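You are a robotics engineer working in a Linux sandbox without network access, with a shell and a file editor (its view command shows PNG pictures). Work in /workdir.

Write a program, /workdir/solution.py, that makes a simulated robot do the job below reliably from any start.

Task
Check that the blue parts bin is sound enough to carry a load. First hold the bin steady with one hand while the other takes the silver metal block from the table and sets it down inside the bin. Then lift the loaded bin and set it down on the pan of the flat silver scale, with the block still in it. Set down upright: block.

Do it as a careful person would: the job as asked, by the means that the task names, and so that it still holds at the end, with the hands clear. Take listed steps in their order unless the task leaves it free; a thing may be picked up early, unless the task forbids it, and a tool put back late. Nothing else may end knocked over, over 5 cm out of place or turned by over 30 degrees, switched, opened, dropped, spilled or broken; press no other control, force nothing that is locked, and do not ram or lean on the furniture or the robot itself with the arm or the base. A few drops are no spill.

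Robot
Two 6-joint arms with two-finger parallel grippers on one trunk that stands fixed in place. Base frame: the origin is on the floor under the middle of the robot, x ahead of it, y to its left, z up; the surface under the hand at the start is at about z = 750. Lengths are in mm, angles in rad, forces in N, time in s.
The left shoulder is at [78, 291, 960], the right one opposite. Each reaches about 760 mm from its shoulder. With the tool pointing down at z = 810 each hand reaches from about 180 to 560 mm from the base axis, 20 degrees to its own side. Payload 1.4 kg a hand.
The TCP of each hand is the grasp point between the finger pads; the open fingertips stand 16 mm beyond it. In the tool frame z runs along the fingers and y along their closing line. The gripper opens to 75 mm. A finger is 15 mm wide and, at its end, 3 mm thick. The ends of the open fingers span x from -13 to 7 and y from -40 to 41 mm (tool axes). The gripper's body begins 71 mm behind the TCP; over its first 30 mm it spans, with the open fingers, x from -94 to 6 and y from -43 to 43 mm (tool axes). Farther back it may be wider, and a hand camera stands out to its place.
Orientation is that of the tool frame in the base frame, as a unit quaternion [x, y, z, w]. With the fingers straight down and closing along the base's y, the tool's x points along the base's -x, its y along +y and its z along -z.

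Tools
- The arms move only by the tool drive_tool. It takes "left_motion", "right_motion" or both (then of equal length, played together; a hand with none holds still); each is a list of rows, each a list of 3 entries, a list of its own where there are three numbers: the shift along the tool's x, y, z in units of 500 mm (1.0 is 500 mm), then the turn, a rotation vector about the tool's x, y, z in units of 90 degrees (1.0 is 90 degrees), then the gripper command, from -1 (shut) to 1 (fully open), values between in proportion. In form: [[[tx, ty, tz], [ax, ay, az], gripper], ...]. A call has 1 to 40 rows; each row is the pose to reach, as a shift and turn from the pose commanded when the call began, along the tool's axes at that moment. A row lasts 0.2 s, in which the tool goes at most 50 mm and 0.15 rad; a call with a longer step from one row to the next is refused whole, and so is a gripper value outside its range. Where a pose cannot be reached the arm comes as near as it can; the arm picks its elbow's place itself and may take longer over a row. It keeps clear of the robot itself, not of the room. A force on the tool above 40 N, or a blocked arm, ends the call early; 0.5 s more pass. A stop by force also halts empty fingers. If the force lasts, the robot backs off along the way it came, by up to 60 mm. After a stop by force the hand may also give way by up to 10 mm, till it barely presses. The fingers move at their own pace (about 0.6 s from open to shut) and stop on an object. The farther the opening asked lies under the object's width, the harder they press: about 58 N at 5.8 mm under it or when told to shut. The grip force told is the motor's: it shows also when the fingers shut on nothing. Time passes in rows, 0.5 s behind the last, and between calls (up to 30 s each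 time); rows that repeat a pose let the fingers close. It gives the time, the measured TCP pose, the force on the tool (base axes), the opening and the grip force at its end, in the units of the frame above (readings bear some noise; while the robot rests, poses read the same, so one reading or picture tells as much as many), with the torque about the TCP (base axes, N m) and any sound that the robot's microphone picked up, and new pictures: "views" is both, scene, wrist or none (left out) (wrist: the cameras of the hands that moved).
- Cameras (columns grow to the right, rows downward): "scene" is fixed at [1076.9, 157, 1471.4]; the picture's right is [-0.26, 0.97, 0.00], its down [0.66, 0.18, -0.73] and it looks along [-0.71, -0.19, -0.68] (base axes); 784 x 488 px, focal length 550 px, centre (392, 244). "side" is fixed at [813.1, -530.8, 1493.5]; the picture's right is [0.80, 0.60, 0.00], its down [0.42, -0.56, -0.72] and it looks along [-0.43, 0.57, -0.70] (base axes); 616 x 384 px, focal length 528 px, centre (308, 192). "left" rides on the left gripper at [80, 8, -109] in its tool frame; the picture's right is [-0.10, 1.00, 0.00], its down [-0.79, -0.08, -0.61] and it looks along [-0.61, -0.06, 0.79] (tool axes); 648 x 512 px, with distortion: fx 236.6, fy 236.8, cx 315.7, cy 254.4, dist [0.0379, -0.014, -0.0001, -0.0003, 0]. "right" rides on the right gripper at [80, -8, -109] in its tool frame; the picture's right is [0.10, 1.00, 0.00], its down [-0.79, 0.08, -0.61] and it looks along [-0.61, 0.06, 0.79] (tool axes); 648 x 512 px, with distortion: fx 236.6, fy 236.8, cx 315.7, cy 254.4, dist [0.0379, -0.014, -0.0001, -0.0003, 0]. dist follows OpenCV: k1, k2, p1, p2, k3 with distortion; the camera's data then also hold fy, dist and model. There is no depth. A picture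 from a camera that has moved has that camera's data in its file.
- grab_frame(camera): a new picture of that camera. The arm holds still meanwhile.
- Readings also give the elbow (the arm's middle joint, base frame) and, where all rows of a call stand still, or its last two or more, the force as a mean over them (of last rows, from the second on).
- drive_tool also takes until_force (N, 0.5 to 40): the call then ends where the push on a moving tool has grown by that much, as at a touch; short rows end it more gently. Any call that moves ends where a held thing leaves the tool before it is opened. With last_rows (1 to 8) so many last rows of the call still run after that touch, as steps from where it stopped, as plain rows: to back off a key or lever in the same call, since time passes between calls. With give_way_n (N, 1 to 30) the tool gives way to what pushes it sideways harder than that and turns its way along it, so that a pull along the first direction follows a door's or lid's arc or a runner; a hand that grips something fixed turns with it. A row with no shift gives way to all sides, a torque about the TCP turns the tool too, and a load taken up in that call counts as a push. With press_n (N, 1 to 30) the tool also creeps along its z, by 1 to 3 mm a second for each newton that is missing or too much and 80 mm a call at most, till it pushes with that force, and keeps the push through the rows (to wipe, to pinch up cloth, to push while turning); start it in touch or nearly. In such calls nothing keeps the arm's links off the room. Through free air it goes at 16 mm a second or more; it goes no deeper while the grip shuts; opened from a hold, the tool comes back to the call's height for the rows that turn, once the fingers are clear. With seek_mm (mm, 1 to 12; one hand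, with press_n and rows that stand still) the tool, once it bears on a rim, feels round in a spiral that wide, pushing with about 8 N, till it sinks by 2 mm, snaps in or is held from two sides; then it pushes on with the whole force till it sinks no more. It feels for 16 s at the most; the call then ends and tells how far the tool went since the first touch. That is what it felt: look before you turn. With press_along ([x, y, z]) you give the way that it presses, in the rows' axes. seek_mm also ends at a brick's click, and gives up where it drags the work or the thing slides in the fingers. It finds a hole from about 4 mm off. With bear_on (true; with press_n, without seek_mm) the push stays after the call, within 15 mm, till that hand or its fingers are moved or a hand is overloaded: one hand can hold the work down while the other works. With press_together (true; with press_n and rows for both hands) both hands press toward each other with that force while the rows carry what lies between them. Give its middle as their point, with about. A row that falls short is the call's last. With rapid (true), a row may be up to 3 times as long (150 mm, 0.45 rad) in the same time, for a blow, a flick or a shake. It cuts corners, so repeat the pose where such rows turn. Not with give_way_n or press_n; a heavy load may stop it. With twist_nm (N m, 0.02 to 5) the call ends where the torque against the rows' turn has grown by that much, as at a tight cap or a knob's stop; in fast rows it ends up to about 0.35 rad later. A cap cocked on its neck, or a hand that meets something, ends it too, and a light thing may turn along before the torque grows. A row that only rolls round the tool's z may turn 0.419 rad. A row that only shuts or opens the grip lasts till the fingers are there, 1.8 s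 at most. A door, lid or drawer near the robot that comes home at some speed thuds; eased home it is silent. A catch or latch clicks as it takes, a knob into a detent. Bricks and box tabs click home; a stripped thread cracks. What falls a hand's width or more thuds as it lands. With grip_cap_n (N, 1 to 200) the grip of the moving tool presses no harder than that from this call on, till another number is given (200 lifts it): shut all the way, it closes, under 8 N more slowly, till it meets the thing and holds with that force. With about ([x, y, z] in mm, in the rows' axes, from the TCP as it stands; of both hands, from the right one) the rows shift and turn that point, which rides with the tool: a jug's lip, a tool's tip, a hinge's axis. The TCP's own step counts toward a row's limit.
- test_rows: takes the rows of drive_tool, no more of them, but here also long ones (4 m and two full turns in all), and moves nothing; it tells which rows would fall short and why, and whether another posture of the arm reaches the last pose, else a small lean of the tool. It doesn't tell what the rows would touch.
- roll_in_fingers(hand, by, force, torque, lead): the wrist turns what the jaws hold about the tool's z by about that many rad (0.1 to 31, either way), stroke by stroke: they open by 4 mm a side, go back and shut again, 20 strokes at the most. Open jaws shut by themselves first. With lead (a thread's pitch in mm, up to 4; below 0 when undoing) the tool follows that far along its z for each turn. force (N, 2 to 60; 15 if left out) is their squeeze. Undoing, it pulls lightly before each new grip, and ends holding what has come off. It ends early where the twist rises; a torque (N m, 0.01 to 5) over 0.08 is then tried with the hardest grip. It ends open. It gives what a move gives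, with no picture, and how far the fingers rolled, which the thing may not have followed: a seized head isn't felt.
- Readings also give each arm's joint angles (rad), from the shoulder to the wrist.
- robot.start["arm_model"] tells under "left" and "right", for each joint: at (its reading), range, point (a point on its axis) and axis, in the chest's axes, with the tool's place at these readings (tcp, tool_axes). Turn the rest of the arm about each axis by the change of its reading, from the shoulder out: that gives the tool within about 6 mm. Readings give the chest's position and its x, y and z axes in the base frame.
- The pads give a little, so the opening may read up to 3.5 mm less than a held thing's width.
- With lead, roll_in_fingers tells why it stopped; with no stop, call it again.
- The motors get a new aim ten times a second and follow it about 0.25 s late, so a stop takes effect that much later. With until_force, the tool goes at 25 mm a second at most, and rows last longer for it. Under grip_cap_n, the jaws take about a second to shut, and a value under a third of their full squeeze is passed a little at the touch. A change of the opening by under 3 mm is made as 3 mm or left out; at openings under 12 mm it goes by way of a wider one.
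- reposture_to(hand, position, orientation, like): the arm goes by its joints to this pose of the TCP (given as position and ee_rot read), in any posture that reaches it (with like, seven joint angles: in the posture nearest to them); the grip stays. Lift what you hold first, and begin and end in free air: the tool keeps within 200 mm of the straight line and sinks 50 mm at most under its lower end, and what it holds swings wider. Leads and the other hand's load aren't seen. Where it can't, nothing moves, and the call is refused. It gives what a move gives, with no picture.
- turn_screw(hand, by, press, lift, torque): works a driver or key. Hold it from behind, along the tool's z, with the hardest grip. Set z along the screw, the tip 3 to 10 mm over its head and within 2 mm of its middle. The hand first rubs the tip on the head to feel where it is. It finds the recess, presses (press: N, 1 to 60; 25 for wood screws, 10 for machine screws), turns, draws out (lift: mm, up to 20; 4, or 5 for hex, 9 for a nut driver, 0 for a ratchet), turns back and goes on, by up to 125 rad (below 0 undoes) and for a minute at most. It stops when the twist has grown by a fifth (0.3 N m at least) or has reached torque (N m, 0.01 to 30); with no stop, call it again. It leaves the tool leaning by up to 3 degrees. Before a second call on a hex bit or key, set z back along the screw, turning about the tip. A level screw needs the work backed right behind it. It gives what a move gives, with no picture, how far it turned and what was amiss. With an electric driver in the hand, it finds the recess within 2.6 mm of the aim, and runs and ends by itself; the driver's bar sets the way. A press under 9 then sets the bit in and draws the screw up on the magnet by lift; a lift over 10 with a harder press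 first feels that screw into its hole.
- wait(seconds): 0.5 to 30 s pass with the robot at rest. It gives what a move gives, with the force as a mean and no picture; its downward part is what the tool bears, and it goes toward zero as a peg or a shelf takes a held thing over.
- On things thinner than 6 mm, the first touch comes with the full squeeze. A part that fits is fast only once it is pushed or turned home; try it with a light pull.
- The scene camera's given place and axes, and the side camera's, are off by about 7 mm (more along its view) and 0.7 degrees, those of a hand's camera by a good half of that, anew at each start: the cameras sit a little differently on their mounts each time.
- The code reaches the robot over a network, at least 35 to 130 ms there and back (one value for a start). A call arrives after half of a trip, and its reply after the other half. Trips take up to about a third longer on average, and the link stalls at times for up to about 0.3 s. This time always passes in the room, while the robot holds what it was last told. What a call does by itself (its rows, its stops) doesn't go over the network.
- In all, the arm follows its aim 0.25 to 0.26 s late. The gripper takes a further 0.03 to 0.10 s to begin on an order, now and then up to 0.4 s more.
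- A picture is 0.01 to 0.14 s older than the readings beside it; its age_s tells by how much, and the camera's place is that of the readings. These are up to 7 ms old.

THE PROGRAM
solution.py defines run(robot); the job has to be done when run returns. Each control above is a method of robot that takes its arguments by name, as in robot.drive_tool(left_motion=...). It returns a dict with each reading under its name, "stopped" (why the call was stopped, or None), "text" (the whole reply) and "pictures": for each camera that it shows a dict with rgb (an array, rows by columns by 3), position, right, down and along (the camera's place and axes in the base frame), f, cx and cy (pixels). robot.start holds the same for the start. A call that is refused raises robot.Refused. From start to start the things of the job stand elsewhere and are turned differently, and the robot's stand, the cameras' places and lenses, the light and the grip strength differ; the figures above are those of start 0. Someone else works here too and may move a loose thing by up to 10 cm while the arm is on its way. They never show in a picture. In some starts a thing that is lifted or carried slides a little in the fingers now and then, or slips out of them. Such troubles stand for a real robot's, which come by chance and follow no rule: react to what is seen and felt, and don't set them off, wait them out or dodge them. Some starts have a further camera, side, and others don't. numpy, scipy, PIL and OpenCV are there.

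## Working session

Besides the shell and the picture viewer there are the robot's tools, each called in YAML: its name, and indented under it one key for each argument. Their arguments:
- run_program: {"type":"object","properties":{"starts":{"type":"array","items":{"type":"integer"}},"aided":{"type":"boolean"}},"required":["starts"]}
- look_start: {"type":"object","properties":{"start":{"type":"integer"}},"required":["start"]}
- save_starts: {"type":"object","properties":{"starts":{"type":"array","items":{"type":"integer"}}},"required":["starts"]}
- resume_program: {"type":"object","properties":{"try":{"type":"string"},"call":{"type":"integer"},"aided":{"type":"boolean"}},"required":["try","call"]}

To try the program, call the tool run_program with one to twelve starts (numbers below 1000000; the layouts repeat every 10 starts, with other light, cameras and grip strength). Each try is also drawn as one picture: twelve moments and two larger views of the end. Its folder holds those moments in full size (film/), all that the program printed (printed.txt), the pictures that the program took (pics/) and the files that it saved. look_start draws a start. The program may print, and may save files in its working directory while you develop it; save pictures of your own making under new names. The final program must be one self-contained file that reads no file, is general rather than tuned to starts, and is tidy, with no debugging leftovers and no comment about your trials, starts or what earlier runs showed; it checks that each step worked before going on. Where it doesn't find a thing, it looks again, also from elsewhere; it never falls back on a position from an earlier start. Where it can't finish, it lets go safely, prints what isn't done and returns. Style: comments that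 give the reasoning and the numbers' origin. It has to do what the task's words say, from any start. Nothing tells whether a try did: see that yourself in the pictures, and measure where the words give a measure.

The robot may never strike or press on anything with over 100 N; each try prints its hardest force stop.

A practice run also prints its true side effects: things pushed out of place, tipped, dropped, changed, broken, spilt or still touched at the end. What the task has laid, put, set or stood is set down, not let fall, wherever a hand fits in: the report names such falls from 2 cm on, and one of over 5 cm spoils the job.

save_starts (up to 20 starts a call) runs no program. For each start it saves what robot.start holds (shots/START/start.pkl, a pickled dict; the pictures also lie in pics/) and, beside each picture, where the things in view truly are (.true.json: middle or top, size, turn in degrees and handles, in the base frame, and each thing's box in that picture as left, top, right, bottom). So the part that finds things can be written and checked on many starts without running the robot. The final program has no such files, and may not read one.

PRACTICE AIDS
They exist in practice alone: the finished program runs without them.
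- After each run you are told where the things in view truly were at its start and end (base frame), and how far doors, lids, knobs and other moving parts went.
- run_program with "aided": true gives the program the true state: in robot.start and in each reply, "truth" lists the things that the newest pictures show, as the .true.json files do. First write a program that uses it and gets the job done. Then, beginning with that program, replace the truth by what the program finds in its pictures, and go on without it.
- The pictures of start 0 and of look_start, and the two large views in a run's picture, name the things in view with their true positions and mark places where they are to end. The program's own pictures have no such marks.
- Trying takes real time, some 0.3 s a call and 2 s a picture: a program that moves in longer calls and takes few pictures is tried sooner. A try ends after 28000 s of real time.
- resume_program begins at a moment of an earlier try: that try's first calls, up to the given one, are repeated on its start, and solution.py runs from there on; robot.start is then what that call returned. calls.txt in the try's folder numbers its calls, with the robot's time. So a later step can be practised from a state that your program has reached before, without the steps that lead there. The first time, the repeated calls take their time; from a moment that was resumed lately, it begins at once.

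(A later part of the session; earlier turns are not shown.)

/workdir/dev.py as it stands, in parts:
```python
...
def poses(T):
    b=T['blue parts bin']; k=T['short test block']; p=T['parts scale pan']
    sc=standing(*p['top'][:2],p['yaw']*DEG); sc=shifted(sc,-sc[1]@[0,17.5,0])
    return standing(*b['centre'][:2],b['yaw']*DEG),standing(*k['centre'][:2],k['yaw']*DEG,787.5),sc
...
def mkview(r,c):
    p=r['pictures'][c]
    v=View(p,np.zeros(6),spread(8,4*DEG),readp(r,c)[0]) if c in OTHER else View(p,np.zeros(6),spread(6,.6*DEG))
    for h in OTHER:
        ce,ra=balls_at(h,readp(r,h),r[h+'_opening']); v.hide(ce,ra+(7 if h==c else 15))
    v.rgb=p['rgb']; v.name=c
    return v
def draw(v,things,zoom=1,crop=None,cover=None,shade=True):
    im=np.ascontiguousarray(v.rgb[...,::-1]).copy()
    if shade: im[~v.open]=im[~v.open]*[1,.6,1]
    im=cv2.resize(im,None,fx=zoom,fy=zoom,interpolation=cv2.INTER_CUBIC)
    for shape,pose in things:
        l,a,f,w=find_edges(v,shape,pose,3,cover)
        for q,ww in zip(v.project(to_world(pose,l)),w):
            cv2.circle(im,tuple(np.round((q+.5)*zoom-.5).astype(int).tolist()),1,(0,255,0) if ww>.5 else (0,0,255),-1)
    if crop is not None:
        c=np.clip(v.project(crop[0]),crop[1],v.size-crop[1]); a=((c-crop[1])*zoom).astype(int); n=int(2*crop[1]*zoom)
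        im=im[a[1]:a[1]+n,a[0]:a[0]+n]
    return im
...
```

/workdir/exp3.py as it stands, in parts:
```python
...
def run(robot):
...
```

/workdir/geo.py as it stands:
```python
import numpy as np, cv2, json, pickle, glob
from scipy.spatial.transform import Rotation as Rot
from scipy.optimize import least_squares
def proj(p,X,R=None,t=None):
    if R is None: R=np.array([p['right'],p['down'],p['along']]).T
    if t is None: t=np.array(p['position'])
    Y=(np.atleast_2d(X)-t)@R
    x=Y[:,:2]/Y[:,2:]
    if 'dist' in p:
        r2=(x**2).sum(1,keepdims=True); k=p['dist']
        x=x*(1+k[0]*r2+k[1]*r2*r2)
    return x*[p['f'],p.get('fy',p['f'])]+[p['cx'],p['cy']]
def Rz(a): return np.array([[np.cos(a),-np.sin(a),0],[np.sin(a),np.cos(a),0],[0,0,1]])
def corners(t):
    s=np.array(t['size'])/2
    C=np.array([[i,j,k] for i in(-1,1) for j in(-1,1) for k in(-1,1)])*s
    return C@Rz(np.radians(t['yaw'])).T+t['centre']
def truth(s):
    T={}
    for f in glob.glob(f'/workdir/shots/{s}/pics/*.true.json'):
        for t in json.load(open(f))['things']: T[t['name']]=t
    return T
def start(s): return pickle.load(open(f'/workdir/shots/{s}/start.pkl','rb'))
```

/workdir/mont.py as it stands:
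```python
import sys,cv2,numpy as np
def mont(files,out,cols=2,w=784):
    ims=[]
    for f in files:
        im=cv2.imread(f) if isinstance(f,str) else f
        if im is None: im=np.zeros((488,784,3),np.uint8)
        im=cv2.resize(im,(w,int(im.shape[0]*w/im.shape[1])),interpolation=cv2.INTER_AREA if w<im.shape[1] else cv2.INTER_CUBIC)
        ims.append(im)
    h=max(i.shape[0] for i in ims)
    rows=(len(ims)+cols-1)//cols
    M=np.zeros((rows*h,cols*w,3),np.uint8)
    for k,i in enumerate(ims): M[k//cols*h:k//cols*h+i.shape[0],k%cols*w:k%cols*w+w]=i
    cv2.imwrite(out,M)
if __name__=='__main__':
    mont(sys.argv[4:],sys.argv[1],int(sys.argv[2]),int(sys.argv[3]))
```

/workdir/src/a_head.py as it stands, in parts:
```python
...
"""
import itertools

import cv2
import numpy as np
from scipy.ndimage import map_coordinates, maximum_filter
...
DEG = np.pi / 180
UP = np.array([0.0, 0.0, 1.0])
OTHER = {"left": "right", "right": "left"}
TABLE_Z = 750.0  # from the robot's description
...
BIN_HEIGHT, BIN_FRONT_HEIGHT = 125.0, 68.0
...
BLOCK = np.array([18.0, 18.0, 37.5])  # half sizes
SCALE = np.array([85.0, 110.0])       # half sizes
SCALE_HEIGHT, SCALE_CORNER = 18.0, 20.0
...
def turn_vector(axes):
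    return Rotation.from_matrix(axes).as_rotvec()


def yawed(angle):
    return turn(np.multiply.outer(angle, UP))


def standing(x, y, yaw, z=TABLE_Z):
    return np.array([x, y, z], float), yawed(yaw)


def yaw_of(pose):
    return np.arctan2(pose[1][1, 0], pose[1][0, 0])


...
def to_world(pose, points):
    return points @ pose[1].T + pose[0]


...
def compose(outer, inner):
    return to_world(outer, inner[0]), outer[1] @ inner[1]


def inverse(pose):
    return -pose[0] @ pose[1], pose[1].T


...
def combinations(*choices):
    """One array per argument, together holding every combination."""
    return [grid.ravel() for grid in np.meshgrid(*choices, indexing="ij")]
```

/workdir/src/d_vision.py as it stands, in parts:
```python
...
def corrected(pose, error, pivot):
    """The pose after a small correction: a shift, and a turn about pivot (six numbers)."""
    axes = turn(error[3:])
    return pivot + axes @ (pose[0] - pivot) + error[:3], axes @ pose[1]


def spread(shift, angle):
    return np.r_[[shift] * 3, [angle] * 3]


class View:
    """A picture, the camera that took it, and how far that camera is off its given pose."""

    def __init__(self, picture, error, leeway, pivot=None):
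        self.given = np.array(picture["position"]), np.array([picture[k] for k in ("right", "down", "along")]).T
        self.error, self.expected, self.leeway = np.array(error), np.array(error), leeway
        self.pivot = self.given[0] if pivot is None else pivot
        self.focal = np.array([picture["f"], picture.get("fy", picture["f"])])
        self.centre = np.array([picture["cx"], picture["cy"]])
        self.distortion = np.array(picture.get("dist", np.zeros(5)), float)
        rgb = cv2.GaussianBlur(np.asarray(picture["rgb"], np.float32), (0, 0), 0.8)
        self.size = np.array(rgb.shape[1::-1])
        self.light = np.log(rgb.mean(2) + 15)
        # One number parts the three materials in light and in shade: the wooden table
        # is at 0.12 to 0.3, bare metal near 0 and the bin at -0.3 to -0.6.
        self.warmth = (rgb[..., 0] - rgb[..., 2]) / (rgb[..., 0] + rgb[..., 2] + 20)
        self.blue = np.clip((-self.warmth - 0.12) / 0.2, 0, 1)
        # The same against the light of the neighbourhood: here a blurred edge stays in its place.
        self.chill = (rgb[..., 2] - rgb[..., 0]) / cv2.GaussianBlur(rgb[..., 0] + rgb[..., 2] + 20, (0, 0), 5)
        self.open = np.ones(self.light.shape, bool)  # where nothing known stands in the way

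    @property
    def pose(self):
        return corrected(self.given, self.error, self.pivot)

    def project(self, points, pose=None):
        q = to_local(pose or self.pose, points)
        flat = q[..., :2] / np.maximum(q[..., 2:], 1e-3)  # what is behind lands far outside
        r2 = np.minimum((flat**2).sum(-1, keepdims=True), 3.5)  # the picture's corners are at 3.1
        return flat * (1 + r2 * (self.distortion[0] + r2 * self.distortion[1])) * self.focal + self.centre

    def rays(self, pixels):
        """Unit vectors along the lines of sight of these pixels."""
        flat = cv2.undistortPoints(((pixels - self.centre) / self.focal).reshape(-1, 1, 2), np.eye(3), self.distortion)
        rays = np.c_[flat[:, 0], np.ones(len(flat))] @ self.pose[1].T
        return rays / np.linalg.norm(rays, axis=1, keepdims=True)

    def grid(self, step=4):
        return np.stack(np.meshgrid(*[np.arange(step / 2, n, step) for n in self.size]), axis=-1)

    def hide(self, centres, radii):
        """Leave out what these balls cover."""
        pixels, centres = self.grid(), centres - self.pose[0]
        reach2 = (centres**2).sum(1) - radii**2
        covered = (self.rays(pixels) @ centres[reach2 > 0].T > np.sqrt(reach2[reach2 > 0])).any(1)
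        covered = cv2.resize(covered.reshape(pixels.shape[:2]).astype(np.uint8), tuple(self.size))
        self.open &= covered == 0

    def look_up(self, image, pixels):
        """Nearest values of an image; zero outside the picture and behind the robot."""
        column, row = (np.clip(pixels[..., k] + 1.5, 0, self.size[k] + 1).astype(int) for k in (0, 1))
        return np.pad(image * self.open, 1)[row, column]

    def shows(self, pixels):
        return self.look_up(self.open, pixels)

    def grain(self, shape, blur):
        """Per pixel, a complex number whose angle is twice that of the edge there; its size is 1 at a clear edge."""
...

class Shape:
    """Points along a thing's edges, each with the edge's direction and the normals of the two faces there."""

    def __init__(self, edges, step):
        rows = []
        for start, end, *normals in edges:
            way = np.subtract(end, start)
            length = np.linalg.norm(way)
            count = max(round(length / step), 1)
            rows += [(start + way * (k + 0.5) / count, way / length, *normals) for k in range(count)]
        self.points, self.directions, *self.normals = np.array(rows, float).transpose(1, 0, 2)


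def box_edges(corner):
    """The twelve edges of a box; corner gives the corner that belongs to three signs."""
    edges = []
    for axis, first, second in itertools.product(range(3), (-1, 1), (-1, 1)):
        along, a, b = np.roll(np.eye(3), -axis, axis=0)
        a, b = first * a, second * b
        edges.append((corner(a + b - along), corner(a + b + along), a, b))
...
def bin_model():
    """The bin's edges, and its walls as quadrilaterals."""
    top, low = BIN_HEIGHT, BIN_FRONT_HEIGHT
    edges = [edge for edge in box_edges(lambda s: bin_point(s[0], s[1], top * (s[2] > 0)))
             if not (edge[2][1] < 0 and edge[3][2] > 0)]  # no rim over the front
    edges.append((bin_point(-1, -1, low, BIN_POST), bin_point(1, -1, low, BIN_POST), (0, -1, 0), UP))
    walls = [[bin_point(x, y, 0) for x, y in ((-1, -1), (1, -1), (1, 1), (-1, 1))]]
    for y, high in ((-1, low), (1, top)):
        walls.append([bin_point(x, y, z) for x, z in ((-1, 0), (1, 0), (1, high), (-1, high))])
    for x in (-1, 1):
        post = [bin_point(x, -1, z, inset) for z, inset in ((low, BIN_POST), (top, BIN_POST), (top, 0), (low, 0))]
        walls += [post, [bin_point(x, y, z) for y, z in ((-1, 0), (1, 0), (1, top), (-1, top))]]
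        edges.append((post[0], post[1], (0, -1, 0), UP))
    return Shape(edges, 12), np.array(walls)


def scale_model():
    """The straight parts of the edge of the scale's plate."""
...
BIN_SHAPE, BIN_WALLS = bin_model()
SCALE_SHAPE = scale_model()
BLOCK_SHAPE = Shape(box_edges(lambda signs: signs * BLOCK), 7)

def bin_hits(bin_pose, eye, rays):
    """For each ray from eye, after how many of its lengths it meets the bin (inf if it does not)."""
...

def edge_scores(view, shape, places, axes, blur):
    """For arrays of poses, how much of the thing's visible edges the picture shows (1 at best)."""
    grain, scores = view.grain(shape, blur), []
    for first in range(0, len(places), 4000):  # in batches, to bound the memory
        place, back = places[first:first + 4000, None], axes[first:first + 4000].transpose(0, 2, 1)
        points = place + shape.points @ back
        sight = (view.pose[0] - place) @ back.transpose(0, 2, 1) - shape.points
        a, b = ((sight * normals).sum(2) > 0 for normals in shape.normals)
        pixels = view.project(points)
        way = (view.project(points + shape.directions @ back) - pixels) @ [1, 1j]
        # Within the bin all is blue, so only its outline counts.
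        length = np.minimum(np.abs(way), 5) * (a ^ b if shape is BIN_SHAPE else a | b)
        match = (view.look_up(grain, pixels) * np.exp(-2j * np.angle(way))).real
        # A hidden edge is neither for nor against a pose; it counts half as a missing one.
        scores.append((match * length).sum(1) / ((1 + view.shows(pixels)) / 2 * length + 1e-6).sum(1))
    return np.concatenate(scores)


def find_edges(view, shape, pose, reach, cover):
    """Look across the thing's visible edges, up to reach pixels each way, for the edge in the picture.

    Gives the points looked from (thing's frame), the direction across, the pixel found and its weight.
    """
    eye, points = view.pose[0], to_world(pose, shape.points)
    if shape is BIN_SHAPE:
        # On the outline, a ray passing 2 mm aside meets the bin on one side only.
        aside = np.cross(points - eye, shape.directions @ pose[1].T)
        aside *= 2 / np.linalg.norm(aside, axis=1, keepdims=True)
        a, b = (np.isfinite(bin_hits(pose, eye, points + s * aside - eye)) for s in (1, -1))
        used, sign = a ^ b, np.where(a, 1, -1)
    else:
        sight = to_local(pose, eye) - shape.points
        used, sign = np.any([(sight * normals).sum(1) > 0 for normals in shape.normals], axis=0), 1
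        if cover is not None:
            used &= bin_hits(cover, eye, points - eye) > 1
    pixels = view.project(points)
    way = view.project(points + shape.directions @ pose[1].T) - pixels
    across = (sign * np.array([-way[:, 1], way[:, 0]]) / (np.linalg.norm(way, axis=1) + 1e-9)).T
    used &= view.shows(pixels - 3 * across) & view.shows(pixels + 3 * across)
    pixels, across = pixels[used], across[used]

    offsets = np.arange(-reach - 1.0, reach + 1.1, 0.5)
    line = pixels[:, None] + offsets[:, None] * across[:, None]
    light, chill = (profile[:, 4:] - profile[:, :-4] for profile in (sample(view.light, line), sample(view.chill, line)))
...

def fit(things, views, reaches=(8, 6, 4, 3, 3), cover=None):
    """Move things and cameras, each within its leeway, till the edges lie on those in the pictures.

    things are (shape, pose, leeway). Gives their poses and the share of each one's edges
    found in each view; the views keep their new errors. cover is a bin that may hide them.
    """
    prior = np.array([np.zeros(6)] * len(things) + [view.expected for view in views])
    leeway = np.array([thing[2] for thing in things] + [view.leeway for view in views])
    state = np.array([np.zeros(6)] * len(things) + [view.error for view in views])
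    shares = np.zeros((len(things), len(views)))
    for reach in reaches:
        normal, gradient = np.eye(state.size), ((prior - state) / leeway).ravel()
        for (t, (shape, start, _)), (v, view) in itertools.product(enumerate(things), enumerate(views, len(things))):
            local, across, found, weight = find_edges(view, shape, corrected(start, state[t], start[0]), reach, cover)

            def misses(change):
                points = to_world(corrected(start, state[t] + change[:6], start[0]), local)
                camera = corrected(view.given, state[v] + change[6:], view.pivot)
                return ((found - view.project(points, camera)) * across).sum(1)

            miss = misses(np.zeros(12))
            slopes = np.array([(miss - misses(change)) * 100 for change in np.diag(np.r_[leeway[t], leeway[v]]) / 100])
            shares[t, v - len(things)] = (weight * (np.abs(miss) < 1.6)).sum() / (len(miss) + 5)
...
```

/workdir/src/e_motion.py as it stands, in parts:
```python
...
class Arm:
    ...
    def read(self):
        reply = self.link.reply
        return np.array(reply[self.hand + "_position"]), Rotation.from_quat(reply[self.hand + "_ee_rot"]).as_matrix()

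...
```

View /workdir/v/a.png

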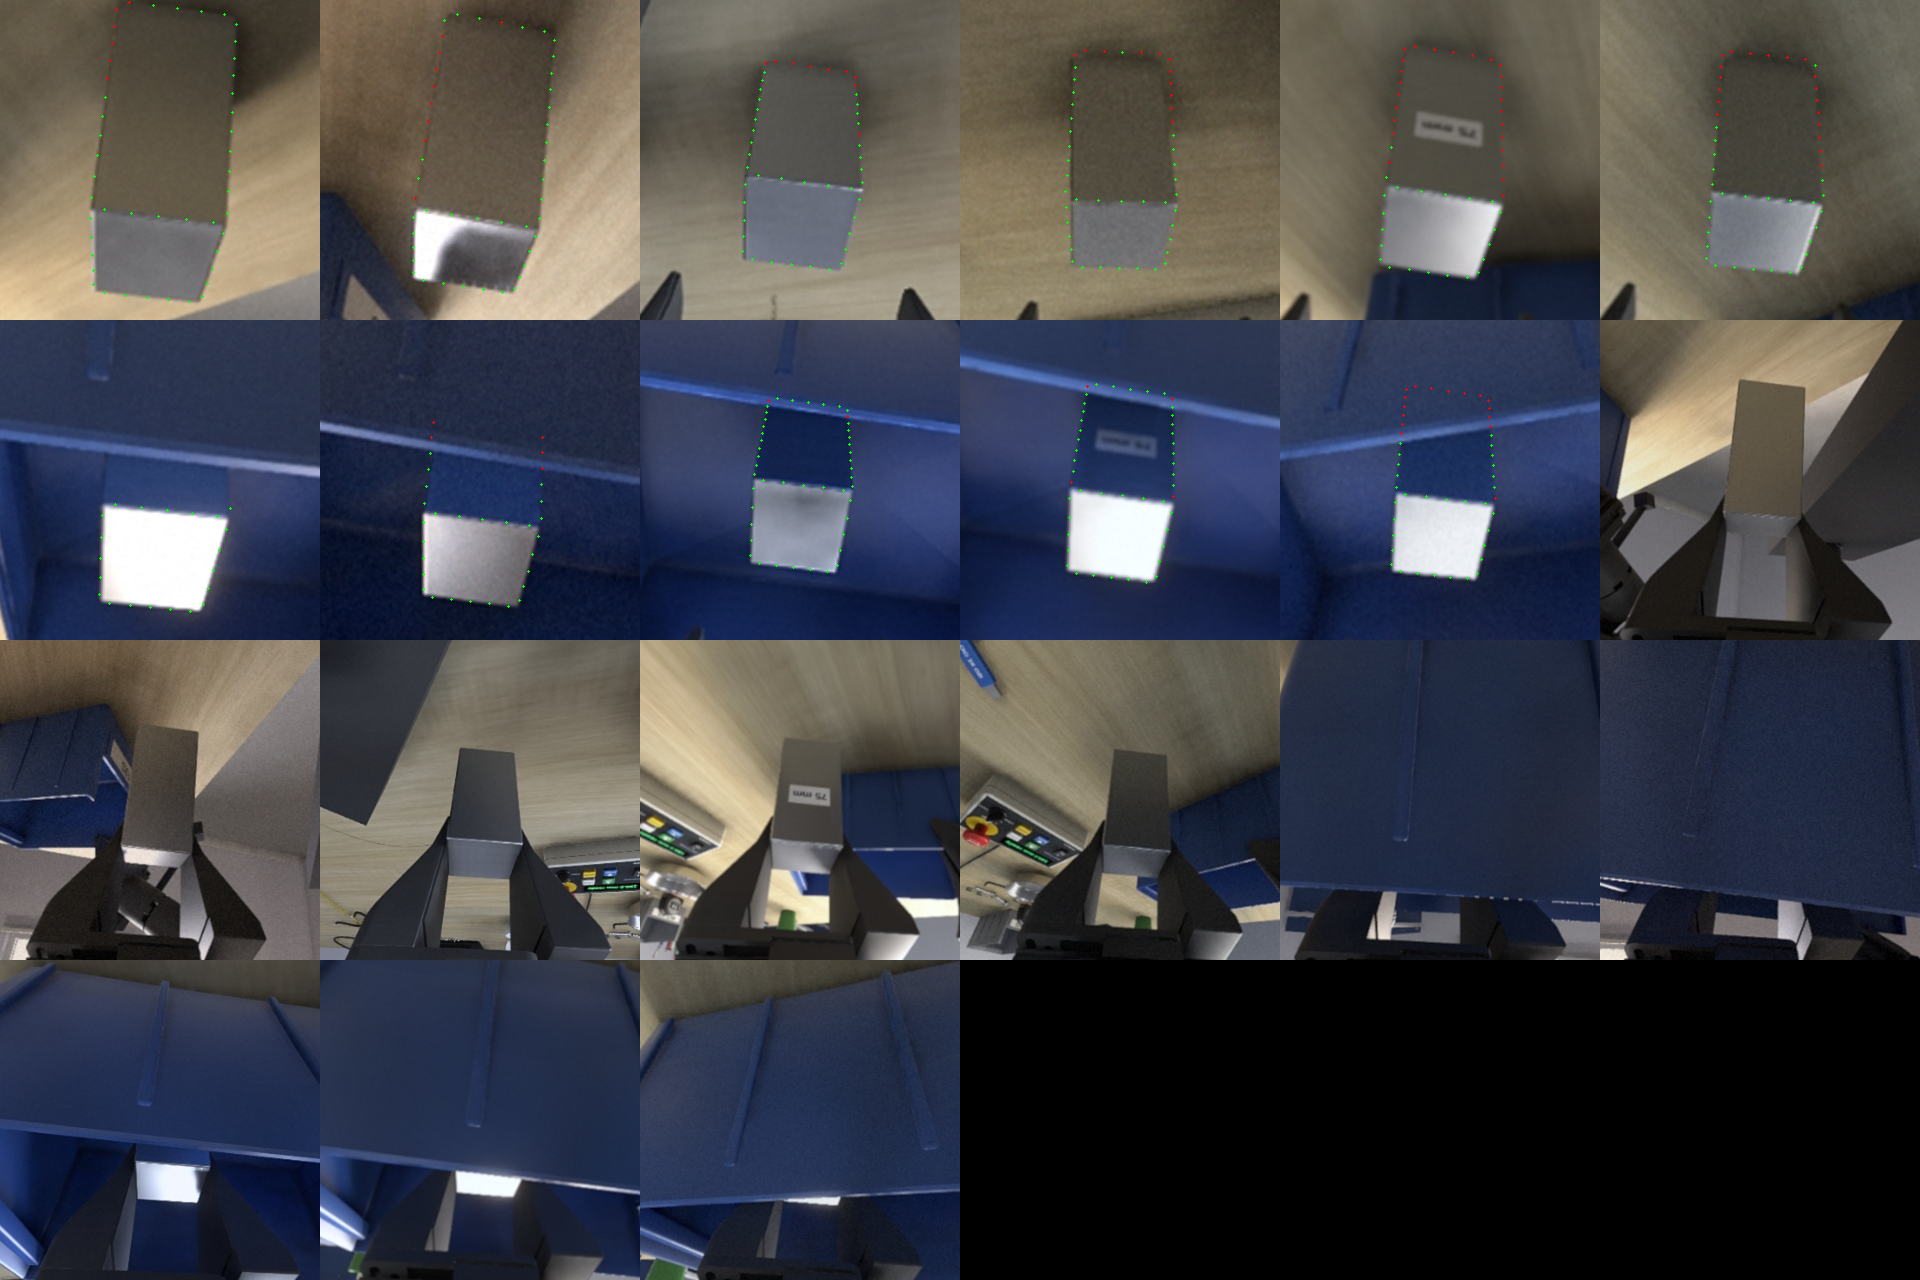

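```bash
cd /workdir; python3 - <<'EOF'
s=open('/workdir/src/d_vision.py').read()
s=s.replace('''    def __init__(self, edges, step):
        rows = []''','''    def __init__(self, edges, step, half=None, foot=0.0):
        """half gives the half sizes of a flat metal top and its height; foot is the height of the table."""
        rows = []''')
s=s.replace('''        self.points, self.directions, *self.normals = np.array(rows, float).transpose(1, 0, 2)
''','''        self.points, self.directions, *self.normals = np.array(rows, float).transpose(1, 0, 2)
        self.weights = np.ones(len(rows))
        if half is not None:
            # Upright metal faces mirror the table and fade into it; a top mirrors the ceiling.
            self.weights += 2 * (self.points[:, 2] > half[2] - 1e-3)
            signs = np.array([(x, y) for x in (-1, 0, 1) for y in (-1, 0, 1) if x or y])
            self.top = np.c_[0.65 * signs * half[:2], np.full(8, half[2])]
            self.around = np.c_[signs * (half[:2] + 25), np.full(8, foot)]
''')
s=s.replace("""    return Shape(edges, 12)


BIN_SHAPE""","""    return Shape(edges, 12, np.r_[SCALE, SCALE_HEIGHT])


def block_model(half):
    return Shape(box_edges(lambda signs: signs * half), 7, half, -half[2])


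BIN_SHAPE""")
s=s.replace("BLOCK_SHAPE = Shape(box_edges(lambda signs: signs * BLOCK), 7)","BLOCK_SHAPE, LYING_SHAPE = block_model(BLOCK), block_model(BLOCK[[0, 2, 1]])")
s=s.replace("length = np.minimum(np.abs(way), 5) * (a","length = np.minimum(np.abs(way), 5) * shape.weights * (a")
s=s.replace('''        self.open = np.ones(self.light.shape, bool)  # where nothing known stands in the way
''','''        self.open = np.ones(self.light.shape, bool)  # where nothing known stands in the way
        # Cameras differ in their colour cast, so metal is told from the table as this one sees it.
        x, y = combinations(np.arange(250, 700, 10), np.arange(-400, 200, 10))
        table = self.look_up(self.warmth, self.project(np.c_[x, y, np.full(len(x), TABLE_Z)]))
        wood = np.median(np.r_[table[table > 0.04], 0.1])
        self.metal = np.clip(2.5 - 3.3 * self.warmth / wood, 0, 1) * np.clip((self.warmth + 0.24) / 0.08, 0, 1)
''')
s=s.replace('''def edge_scores(''','''def colour_scores(view, shape, places, axes):
    """For arrays of poses, how well the colours suit: the bin is blue, a metal top differs from what is around it."""
    if shape is BIN_SHAPE:
        pixels = view.project(places + BIN_HEIGHT / 3 * UP)
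        return view.look_up(view.blue, pixels) + 1.0 - view.shows(pixels)
    top, around = (view.project(places[:, None] + points @ axes.transpose(0, 2, 1)) for points in (shape.top, shape.around))
    metal, other = (view.look_up(image, pixels).sum(1) / np.maximum(view.shows(pixels).sum(1), 3)
                    for image, pixels in ((view.metal, top), (1 - view.metal, around)))
    return np.clip(2.5 * metal - 1.25, 0, 1) * np.clip(4 * other - 0.6, 0, 1)


def edge_scores(''')
s=s.replace("grain, scores = view.grain(shape, blur), []","grain, scores = view.grain(shape, blur), [np.zeros(0)]")
s+='''

def search(shape, views, base, reach, step, turns, allowed=None):
    """Try the thing at shifts of up to reach and at turns about the vertical, from the pose base.

    Gives the pose that the views together like best, and for each view the
    score and the pose of its own best match within its camera's leeway of that.
    """
    offsets = np.arange(-reach, reach + 1.0, step)
    dx, dy, index = combinations(offsets, offsets, np.arange(len(turns)))
    places, axes = base[0] + np.c_[dx, dy, 0 * dx], (yawed(turns) @ base[1])[index]
    tried = np.flatnonzero(allowed(places)) if allowed else np.arange(len(places))
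    size, total, volumes = (len(offsets), len(offsets), len(turns)), 0, []
    for view in views:
        distance = np.linalg.norm(base[0] - view.pose[0])
        colours = colour_scores(view, shape, places[tried], axes[tried])
        alive, volume = tried[colours > 0], np.zeros(len(places))
        blur = np.clip(0.5 * step * view.focal[0] / distance, 1.3, 6)  # half a step of the search
        volume[alive] = colours[colours > 0] * edge_scores(view, shape, places[alive], axes[alive], blur)
        cells = 2 * round(1.5 * np.hypot(view.leeway[0], view.leeway[3] * min(distance, 900)) / step) + 1
        volumes.append((volume.reshape(size), (cells, cells, 3)))
        # Any picture has chance matches of about 0.25; only what is beyond that adds up.
        excess = np.maximum(volume - 0.25, 0).reshape(size)
        total = total + maximum_filter(excess, (cells, cells, 3), mode="wrap") + excess / cells**2
    best, mark, matches = total.argmax(), np.zeros(size, bool), []
    mark.flat[best] = True
    for volume, cells in volumes:
        own = np.where(maximum_filter(mark, cells, mode="wrap"), volume, -1).argmax()
        matches.append((volume.flat[own], (places[own], axes[own])))
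    return (places[best], axes[best]), matches
'''
open('/workdir/src/d_vision.py','w').write(s)
EOF
cat > t5.py <<'EOF'
from dev import *
from multiprocessing import Pool
cv2.setNumThreads(1)
def err(P,Q,per): return np.linalg.norm((P[0]-Q[0])[:2]), (np.degrees(yaw_of(P)-yaw_of(Q))+per/2)%per-per/2
def one(a):
    s,cams=a; r=start(s); B,K,S=poses(truth(s)); V=[mkview(r,c) for c in cams if c in r['pictures']]; out=[]; t=time.time()
    F=[v for v in V if v.name not in OTHER]
    for shape,views,base,reach,step,turns,T,per in((BIN_SHAPE,F,standing(480,0,0),320,10,np.arange(0,360,7.5),B,360),(SCALE_SHAPE,F,standing(600,50,0),300,10,np.arange(0,180,5),S,180),(BLOCK_SHAPE,V,standing(400,-50,0,787.5),400,6,np.arange(0,90,10),K,90)):
        P,m=search(shape,views,base,reach,step,turns*DEG); out.append((*err(P,T,per),[round(x[0],2) for x in m]))
    return s,out,time.time()-t
for cams in(('scene','left','right'),):
    R=Pool(2).map(one,[(s,cams) for s in range(40)])
    print(cams,'time',np.mean([r[2] for r in R]))
    for k,n in enumerate(('bin','scale','block')):
        print(n,'score min/10/50',np.percentile([max(r[1][k][2]) for r in R],[0,10,50]).round(2).tolist(),'err max',max(r[1][k][0] for r in R))
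        for s,o,t in R:
            if o[k][0]>25 or abs(o[k][1])>12: print('  ',s,np.round(o[k][:2]),np.array(o[k][2]).tolist())
EOF
export OMP_NUM_THREADS=1 OPENBLAS_NUM_THREADS=1; time python3 t5.py | head -40
```

```text
('scene', 'left', 'right') time 5.0312272071838375
bin score min/10/50 [0.52, 0.6, 0.78] err max 36.76955262170047
   16 [25.  2.] [0.73]
   29 [37. -3.] [0.64]
   34 [32. -2.] [0.91]
scale score min/10/50 [0.27, 0.75, 0.9] err max 403.1070630588566
   15 [26.  0.] [0.89]
   16 [38.  0.] [0.91]
   27 [30. -5.] [0.79]
   29 [35.  0.] [0.88]
   32 [  9. -15.] [0.47]
   35 [25.  0.] [0.89]
   38 [403.  85.] [0.27]
block score min/10/50 [0.45, 0.62, 0.69] err max 27.459060435491963
   24 [25. -4.] [0.63, 0.67, 0.65]
   29 [27. -6.] [0.58, 0.58, 0.66]
   34 [26. -4.] [0.53, 0.64, 0.51]
real	1m48.264s
user	3m12.080s
sys	0m7.401s
```

```bash
cd /workdir; python3 mont.py v/a.png 3 560 shots/{32,38,29}/pics/000_scene.png shots/{32,38,29}/pics/000_side.png
```

```text
(no output)
```

View /workdir/v/a.png

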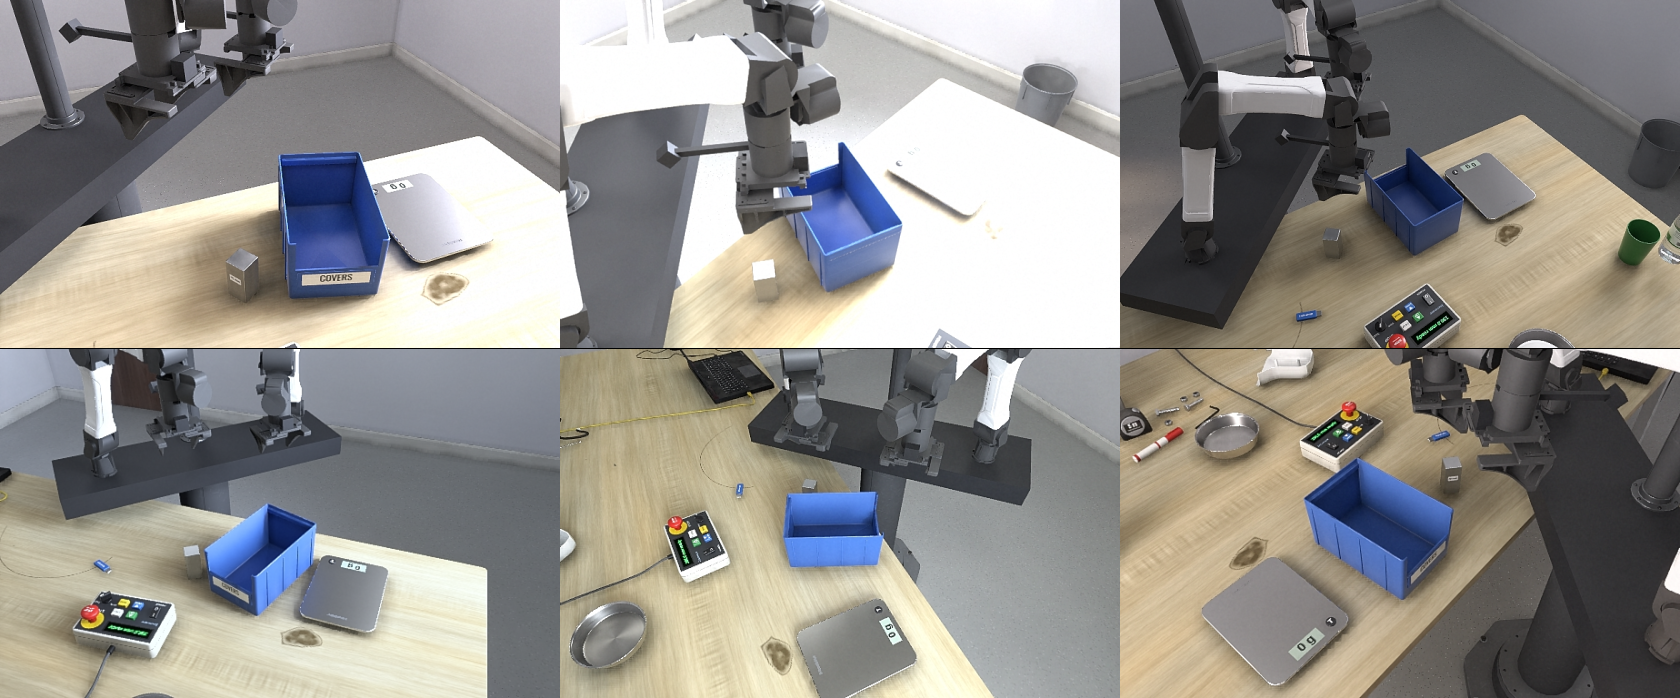

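```bash
cd /workdir; python3 - <<'EOF'
s=open('/workdir/src/d_vision.py').read()
s=s.replace('''    def __init__(self, picture, error, leeway, pivot=None):
''','''    def __init__(self, camera, picture, error, leeway, pivot=None):
        self.camera = camera
''')
s=s.replace('''np.clip((self.warmth + 0.24) / 0.08, 0, 1)
''','''np.clip((self.warmth + 0.24) / 0.08, 0, 1)
        self.other = np.maximum(1 - self.metal, rgb[..., 0] > 248)  # over-exposed, wood is as white as metal
''')
s=s.replace("(1 - view.metal, around)","(view.other, around)")
s=s.replace('''    def hide(self, centres, radii):
        """Leave out what these balls cover."""
        pixels, centres = self.grid(), centres - self.pose[0]
        reach2 = (centres**2).sum(1) - radii**2
        covered = (self.rays(pixels) @ centres[reach2 > 0].T > np.sqrt(reach2[reach2 > 0])).any(1)
        covered = cv2.resize(covered.reshape(pixels.shape[:2]).astype(np.uint8), tuple(self.size))
        self.open &= covered == 0
''','''    def mask(self, test):
        """Where a test of the lines of sight holds, tried at every fourth pixel."""
        pixels = np.stack(np.meshgrid(*[np.arange(1.5, n, 4) for n in self.size]), axis=-1)
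        return cv2.resize(test(self.rays(pixels)).reshape(pixels.shape[:2]).astype(np.uint8), tuple(self.size)) > 0

    def hide(self, centres, radii):
        """Leave out what these balls cover."""
        centres = centres - self.pose[0]
        tangent2 = (centres**2).sum(1) - radii**2
        centres, tangents = centres[tangent2 > 0], np.sqrt(tangent2[tangent2 > 0])
        self.open = self.open & ~self.mask(lambda rays: (rays @ centres.T > tangents).any(1))

    def behind(self, bin_pose, z):
        """A copy that also leaves out where the bin, if given, hides things at height z."""
        view, eye = copy(self), self.pose[0]
        if bin_pose is not None:
            covered = self.mask(lambda rays: bin_hits(bin_pose, eye, rays) * -rays[:, 2] < eye[2] - z) & (self.blue > 0.5)
            view.open = self.open & (cv2.dilate(covered.astype(np.uint8), np.ones((5, 5), np.uint8)) == 0)
        return view

    def magnification(self, point):
        return self.focal[0] / np.linalg.norm(point - self.pose[0])

    def doubt(self, point):
        """By how many mm the camera may misplace this point."""
        return np.hypot(self.leeway[0], self.leeway[3] * np.linalg.norm(point - self.pose[0]))

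    def align(self, seen, pose):
        """Correct the camera so that what it has seen at one pose is at the other."""
        place, axes = compose(compose(pose, inverse(seen)), self.pose)
        axes = axes @ self.given[1].T
        self.error = np.r_[place - self.pivot - axes @ (self.given[0] - self.pivot), turn_vector(axes)]
''')
s=s.replace('''    def grid(self, step=4):
        return np.stack(np.meshgrid(*[np.arange(step / 2, n, step) for n in self.size]), axis=-1)

''','')
s=s.replace("def find_edges(view, shape, pose, reach, cover):","def find_edges(view, shape, pose, reach):")
s=s.replace("""        if cover is not None:
            used &= bin_hits(cover, eye, points - eye) > 1
""","")
s=s.replace("def fit(things, views, reaches=(8, 6, 4, 3, 3), cover=None):","def fit(things, views, reaches=(10, 7, 5, 3, 2, 2)):")
s=s.replace("the views keep their new errors. cover is a bin that may hide them.","the views keep their new errors. Edges are sought within reaches (mm).")
s=s.replace("    for reach in reaches:\n","    for span in reaches:\n")
s=s.replace("""            local, across, found, weight = find_edges(view, shape, corrected(start, state[t], start[0]), reach, cover)
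""","""            reach = round(np.clip(span * view.magnification(start[0]), 3, 30))
            local, across, found, weight = find_edges(view, shape, corrected(start, state[t], start[0]), reach)
""")
s=s.replace("""        distance = np.linalg.norm(base[0] - view.pose[0])
""","")
s=s.replace("0.5 * step * view.focal[0] / distance","0.5 * step * view.magnification(base[0])")
s=s.replace("1.5 * np.hypot(view.leeway[0], view.leeway[3] * min(distance, 900)) / step","1.5 * view.doubt(base[0]) / step")
s=s.replace('''    Gives the pose that the views together like best, and for each view the
    score and the pose of its own best match within its camera's leeway of that.
''','''    Finds the pose that the views together like best, and gives for each view the
    score and the pose of its own best match within its camera's leeway of that.
''')
s=s.replace("    return (places[best], axes[best]), matches\n","    return matches\n")
s+='''

Sighting = namedtuple("Sighting", "score pose views")
NOTHING = Sighting(0.0, None, [])
SEEN = 0.42  # true matches score 0.45 to 0.9, chance ones up to 0.4
LEVEL = np.array([20, 20, 0.01, 1e-4, 1e-4, 0.2])  # leeway of a thing that rests on something level


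def locate(shape, views, base, reach, step, turns, allowed=None):
    """Search for a thing, then fit it and the cameras that see it. The score adds up over these views."""
    matches = search(shape, views, base, reach, step, np.asarray(turns) * DEG, allowed)
    seen = [(copy(view), score, pose) for view, (score, pose) in zip(views, matches) if score > SEEN]
    if not seen:
        return NOTHING
    pose = min(seen, key=lambda match: match[0].doubt(base[0]) / match[1] ** 3)[2]
    for view, _, own in seen:
        view.align(own, pose)
    views = [match[0] for match in seen]
    (pose,), _ = fit([(shape, pose, LEVEL)], views)
    return Sighting(sum(match[1] - 0.25 for match in seen) + 0.25, pose, views)


def display_first(views, scale):
    """The scale's outline is the same both ways round; the end with display and button has far more edges."""
    x, y = combinations(np.arange(-40.0, 66.0, 4.0), np.arange(-98.0, -73.0, 4.0))
    strip, votes = np.c_[x, y, np.full(len(x), SCALE_HEIGHT)], 0.0
    for view in views:
        busy = np.abs(view.grain(SCALE_SHAPE, 1.0))
        for way in (1, -1):
            pixels = view.project(to_world(scale, strip * [way, way, 1]))
            votes += way * (view.look_up(busy, pixels) - 0.12 * view.shows(pixels)).sum()
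    return scale if votes > 0 else (scale[0], scale[1] @ yawed(np.pi))
'''
open('/workdir/src/d_vision.py','w').write(s)
s=open('/workdir/src/a_head.py').read()
s=s.replace("import itertools\n","import itertools\nfrom collections import namedtuple\nfrom copy import copy\n")
open('/workdir/src/a_head.py','w').write(s)
s=open('/workdir/dev.py').read()
s=s.replace("View(p,","View(c,p,").replace("spread(8,4*DEG)","spread(8,3*DEG)").replace("pose,3,cover)","pose,3)")
open('/workdir/dev.py','w').write(s)
EOF
cat > t5.py <<'EOF'
from dev import *
from multiprocessing import Pool
cv2.setNumThreads(1)
def err(P,Q,per): return (999,0) if P is None else (np.linalg.norm((P[0]-Q[0])[:2]), (np.degrees(yaw_of(P)-yaw_of(Q))+per/2)%per-per/2)
def one(a):
    s,cams=a; r=start(s); B,K,S=poses(truth(s)); V=[mkview(r,c) for c in cams if c in r['pictures']]; t=time.time()
    b=locate(BIN_SHAPE,V,standing(480,0,0),300,10,np.arange(0,360,7.5))
    V=[next((w for w in b.views if w.camera==v.camera),v) for v in V]
    c=locate(SCALE_SHAPE,[v.behind(b.pose,768) for v in V],standing(600,50,0),300,10,np.arange(0,180,5))
    sp=c.pose and display_first(c.views,c.pose)
    k=locate(BLOCK_SHAPE,[v.behind(b.pose,825) for v in V],standing(380,-80,0,787.5),330,6,np.arange(0,90,10))
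    return s,[(*err(p,T,per),x.score,''.join(v.camera[:2]+' ' for v in x.views)) for p,T,per,x in((b.pose,B,360,b),(sp,S,360,c),(k.pose,K,90,k))],time.time()-t
for cams in(('scene','left','right'),('scene','side','left','right')):
    R=Pool(2).map(one,[(s,cams) for s in range(40)])
    print(cams,'time',np.mean([r[2] for r in R]))
    for k,n in enumerate(('bin','scale','block')):
        print(n,'score min/10/50',np.percentile([r[1][k][2] for r in R],[0,10,50]).round(2).tolist(),'err 50/90',np.percentile([r[1][k][0] for r in R],[50,90]),np.percentile([abs(r[1][k][1]) for r in R],[50,90]))
        for s,o,t in R:
            if o[k][0]>20 or abs(o[k][1])>5: print('  ',s,np.round(o[k][:2]),round(o[k][2],2),o[k][3])
EOF
export OMP_NUM_THREADS=1 OPENBLAS_NUM_THREADS=1; time python3 t5.py | head -40
```

```text
Still running in the background as job /tmp/bash_jobs.1000/820d19c56e6d (pid 2277).
```

```bash
J=/tmp/bash_jobs.1000/820d19c56e6d; cat $J/stdout; cat $J/stderr | tail -20; cat $J/rc; ps aux | grep t5.py | head; free -m
```

```text
('scene', 'left', 'right') time 13.198433434963226
bin score min/10/50 [0.81, 0.89, 1.25] err 50/90 [ 9.  14.4] [0.6 1.2]
scale score min/10/50 [0.59, 0.9, 1.22] err 50/90 [ 8.4 16.1] [0.4 0.7]
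   29 [25. -0.] 0.92 sc 
block score min/10/50 [0.79, 1.09, 1.43] err 50/90 [ 6.3 11.6] [0.9 2.5]
('scene', 'side', 'left', 'right') time 16.57383930683136
bin score min/10/50 [0.97, 1.39, 1.75] err 50/90 [ 6.1 10.8] [0.5 0.8]
scale score min/10/50 [1.16, 1.45, 1.8] err 50/90 [6.4 8.6] [0.1 0.5]
block score min/10/50 [0.87, 1.4, 1.73] err 50/90 [ 5.1 10. ] [0.6 2. ]

real	10m16.673s
user	19m13.335s
sys	0m29.123s
0
agent     2419  0.0  0.0   4320  2576 ?        S    00:33   0:00 grep t5.py
               total        used        free      shared  buff/cache   available
Mem:            3984         254        3822          13          64        3730
Swap:              0           0           0
```

```bash
cd /workdir; python3 - <<'EOF'
s=open('/workdir/src/d_vision.py').read()
a=s.index("def colour_scores("); b=s.index("def edge_scores(")
s=s[:a]+'''def colour_scores(view, shape, places, axes):
    """For arrays of poses, how surely the thing's top is metal and the table around it is not."""
    top, around = (view.project(places[:, None] + points @ axes.transpose(0, 2, 1)) for points in (shape.top, shape.around))
    metal, other = (view.look_up(image, pixels).sum(1) / np.maximum(view.shows(pixels).sum(1), 3)
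                    for image, pixels in ((view.metal, top), (view.other, around)))
    return np.clip(2.5 * metal - 1.25, 0, 1) * np.clip(4 * other - 0.6, 0, 1)


'''+s[b:]
s=s.replace('''        self.weights = np.ones(len(rows))
        if half is not None:
''','''        self.weights, self.core = np.ones(len(rows)), BIN_CORE
        if half is not None:
            self.core = np.c_[0.7 * half[:2].min() * CROSS, np.full(len(CROSS), half[2])]
''')
s=s.replace('''class Shape:
''','''CROSS = np.array([(0, 0), (1, 0), (-1, 0), (0, 1), (0, -1)])
BIN_CORE = np.c_[40 * CROSS, np.full(len(CROSS), 30)]


class Shape:
''')
s=s.replace('''    tried = np.flatnonzero(allowed(places)) if allowed else np.arange(len(places))
''','''    spots = places[::len(turns)]
    free = allowed(spots) if allowed else True
''')
s=s.replace('''        colours = colour_scores(view, shape, places[tried], axes[tried])
''','''        # First the cheap test: however it is turned, the thing's core has its colour.
        pixels = view.project(spots[:, None] + shape.core)
        core = view.look_up(view.blue if shape is BIN_SHAPE else view.metal, pixels).sum(1)
        tried = np.flatnonzero(np.repeat(free & (core > 0.5 + 0.55 * view.shows(pixels).sum(1)), len(turns)))
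        colours = np.ones(len(tried)) if shape is BIN_SHAPE else colour_scores(view, shape, places[tried], axes[tried])
''')
s=s.replace('''        r2 = np.minimum((flat**2).sum(-1, keepdims=True), 3.5)  # the picture's corners are at 3.1
''','''        r2 = np.minimum(flat[..., :1] ** 2 + flat[..., 1:] ** 2, 3.5)  # the picture's corners are at 3.1
''')
s=s.replace('''        sight = (view.pose[0] - place) @ back.transpose(0, 2, 1) - shape.points
        a, b = ((sight * normals).sum(2) > 0 for normals in shape.normals)
''','''        eye = ((view.pose[0] - place) @ back.transpose(0, 2, 1))[:, 0]
        a, b = (eye @ normals.T > (shape.points * normals).sum(1) for normals in shape.normals)
''')
s=s.replace('''        way = (view.project(points + shape.directions @ back) - pixels) @ [1, 1j]
''','''        way = (view.project(points + shape.directions @ back) - pixels).view(complex)[..., 0] + 1e-9
''')
s=s.replace("np.exp(-2j * np.angle(way))).real","way.conj() / way).real")
s=s.replace("for first in range(0, len(places), 4000):","for first in range(0, len(places), 1000):").replace("first + 4000","first + 1000")
open('/workdir/src/d_vision.py','w').write(s)
EOF
cat > t6.py <<'EOF'
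import cProfile,pstats
src=open('t5.py').read(); exec(src[:src.index('for cams in')])
cProfile.run("print(one((3,('scene','side','left','right'))))",'/tmp/p'); pstats.Stats('/tmp/p').sort_stats('tottime').print_stats(8)
EOF
export OMP_NUM_THREADS=1 OPENBLAS_NUM_THREADS=1; python3 t6.py | cut -c1-150 | tail -22
```

```text
(3, [(np.float64(3.5379103201690114), np.float64(-0.093111363659375), np.float64(1.8080799400800394), 'sc si ri '), (np.float64(3.37999254799165), np.
Thu Dec 24 00:33:38 2026    /tmp/p

         90143 function calls (90133 primitive calls) in 3.579 seconds

   Ordered by: internal time
   List reduced from 367 to 8 due to restriction <8>

   ncalls  tottime  percall  cumtime  percall filename:lineno(function)
     1202    1.311    0.001    1.740    0.001 <string>:432(project)
       12    0.603    0.050    2.853    0.238 <string>:590(edge_scores)
     1276    0.411    0.000    0.411    0.000 <string>:77(to_local)
      658    0.307    0.000    0.568    0.001 <string>:477(look_up)
     2136    0.111    0.000    0.111    0.000 {method 'reduce' of 'numpy.ufunc' objects}
       14    0.111    0.008    0.142    0.010 <string>:485(grain)
       24    0.066    0.003    0.236    0.010 <string>:584(<genexpr>)
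```

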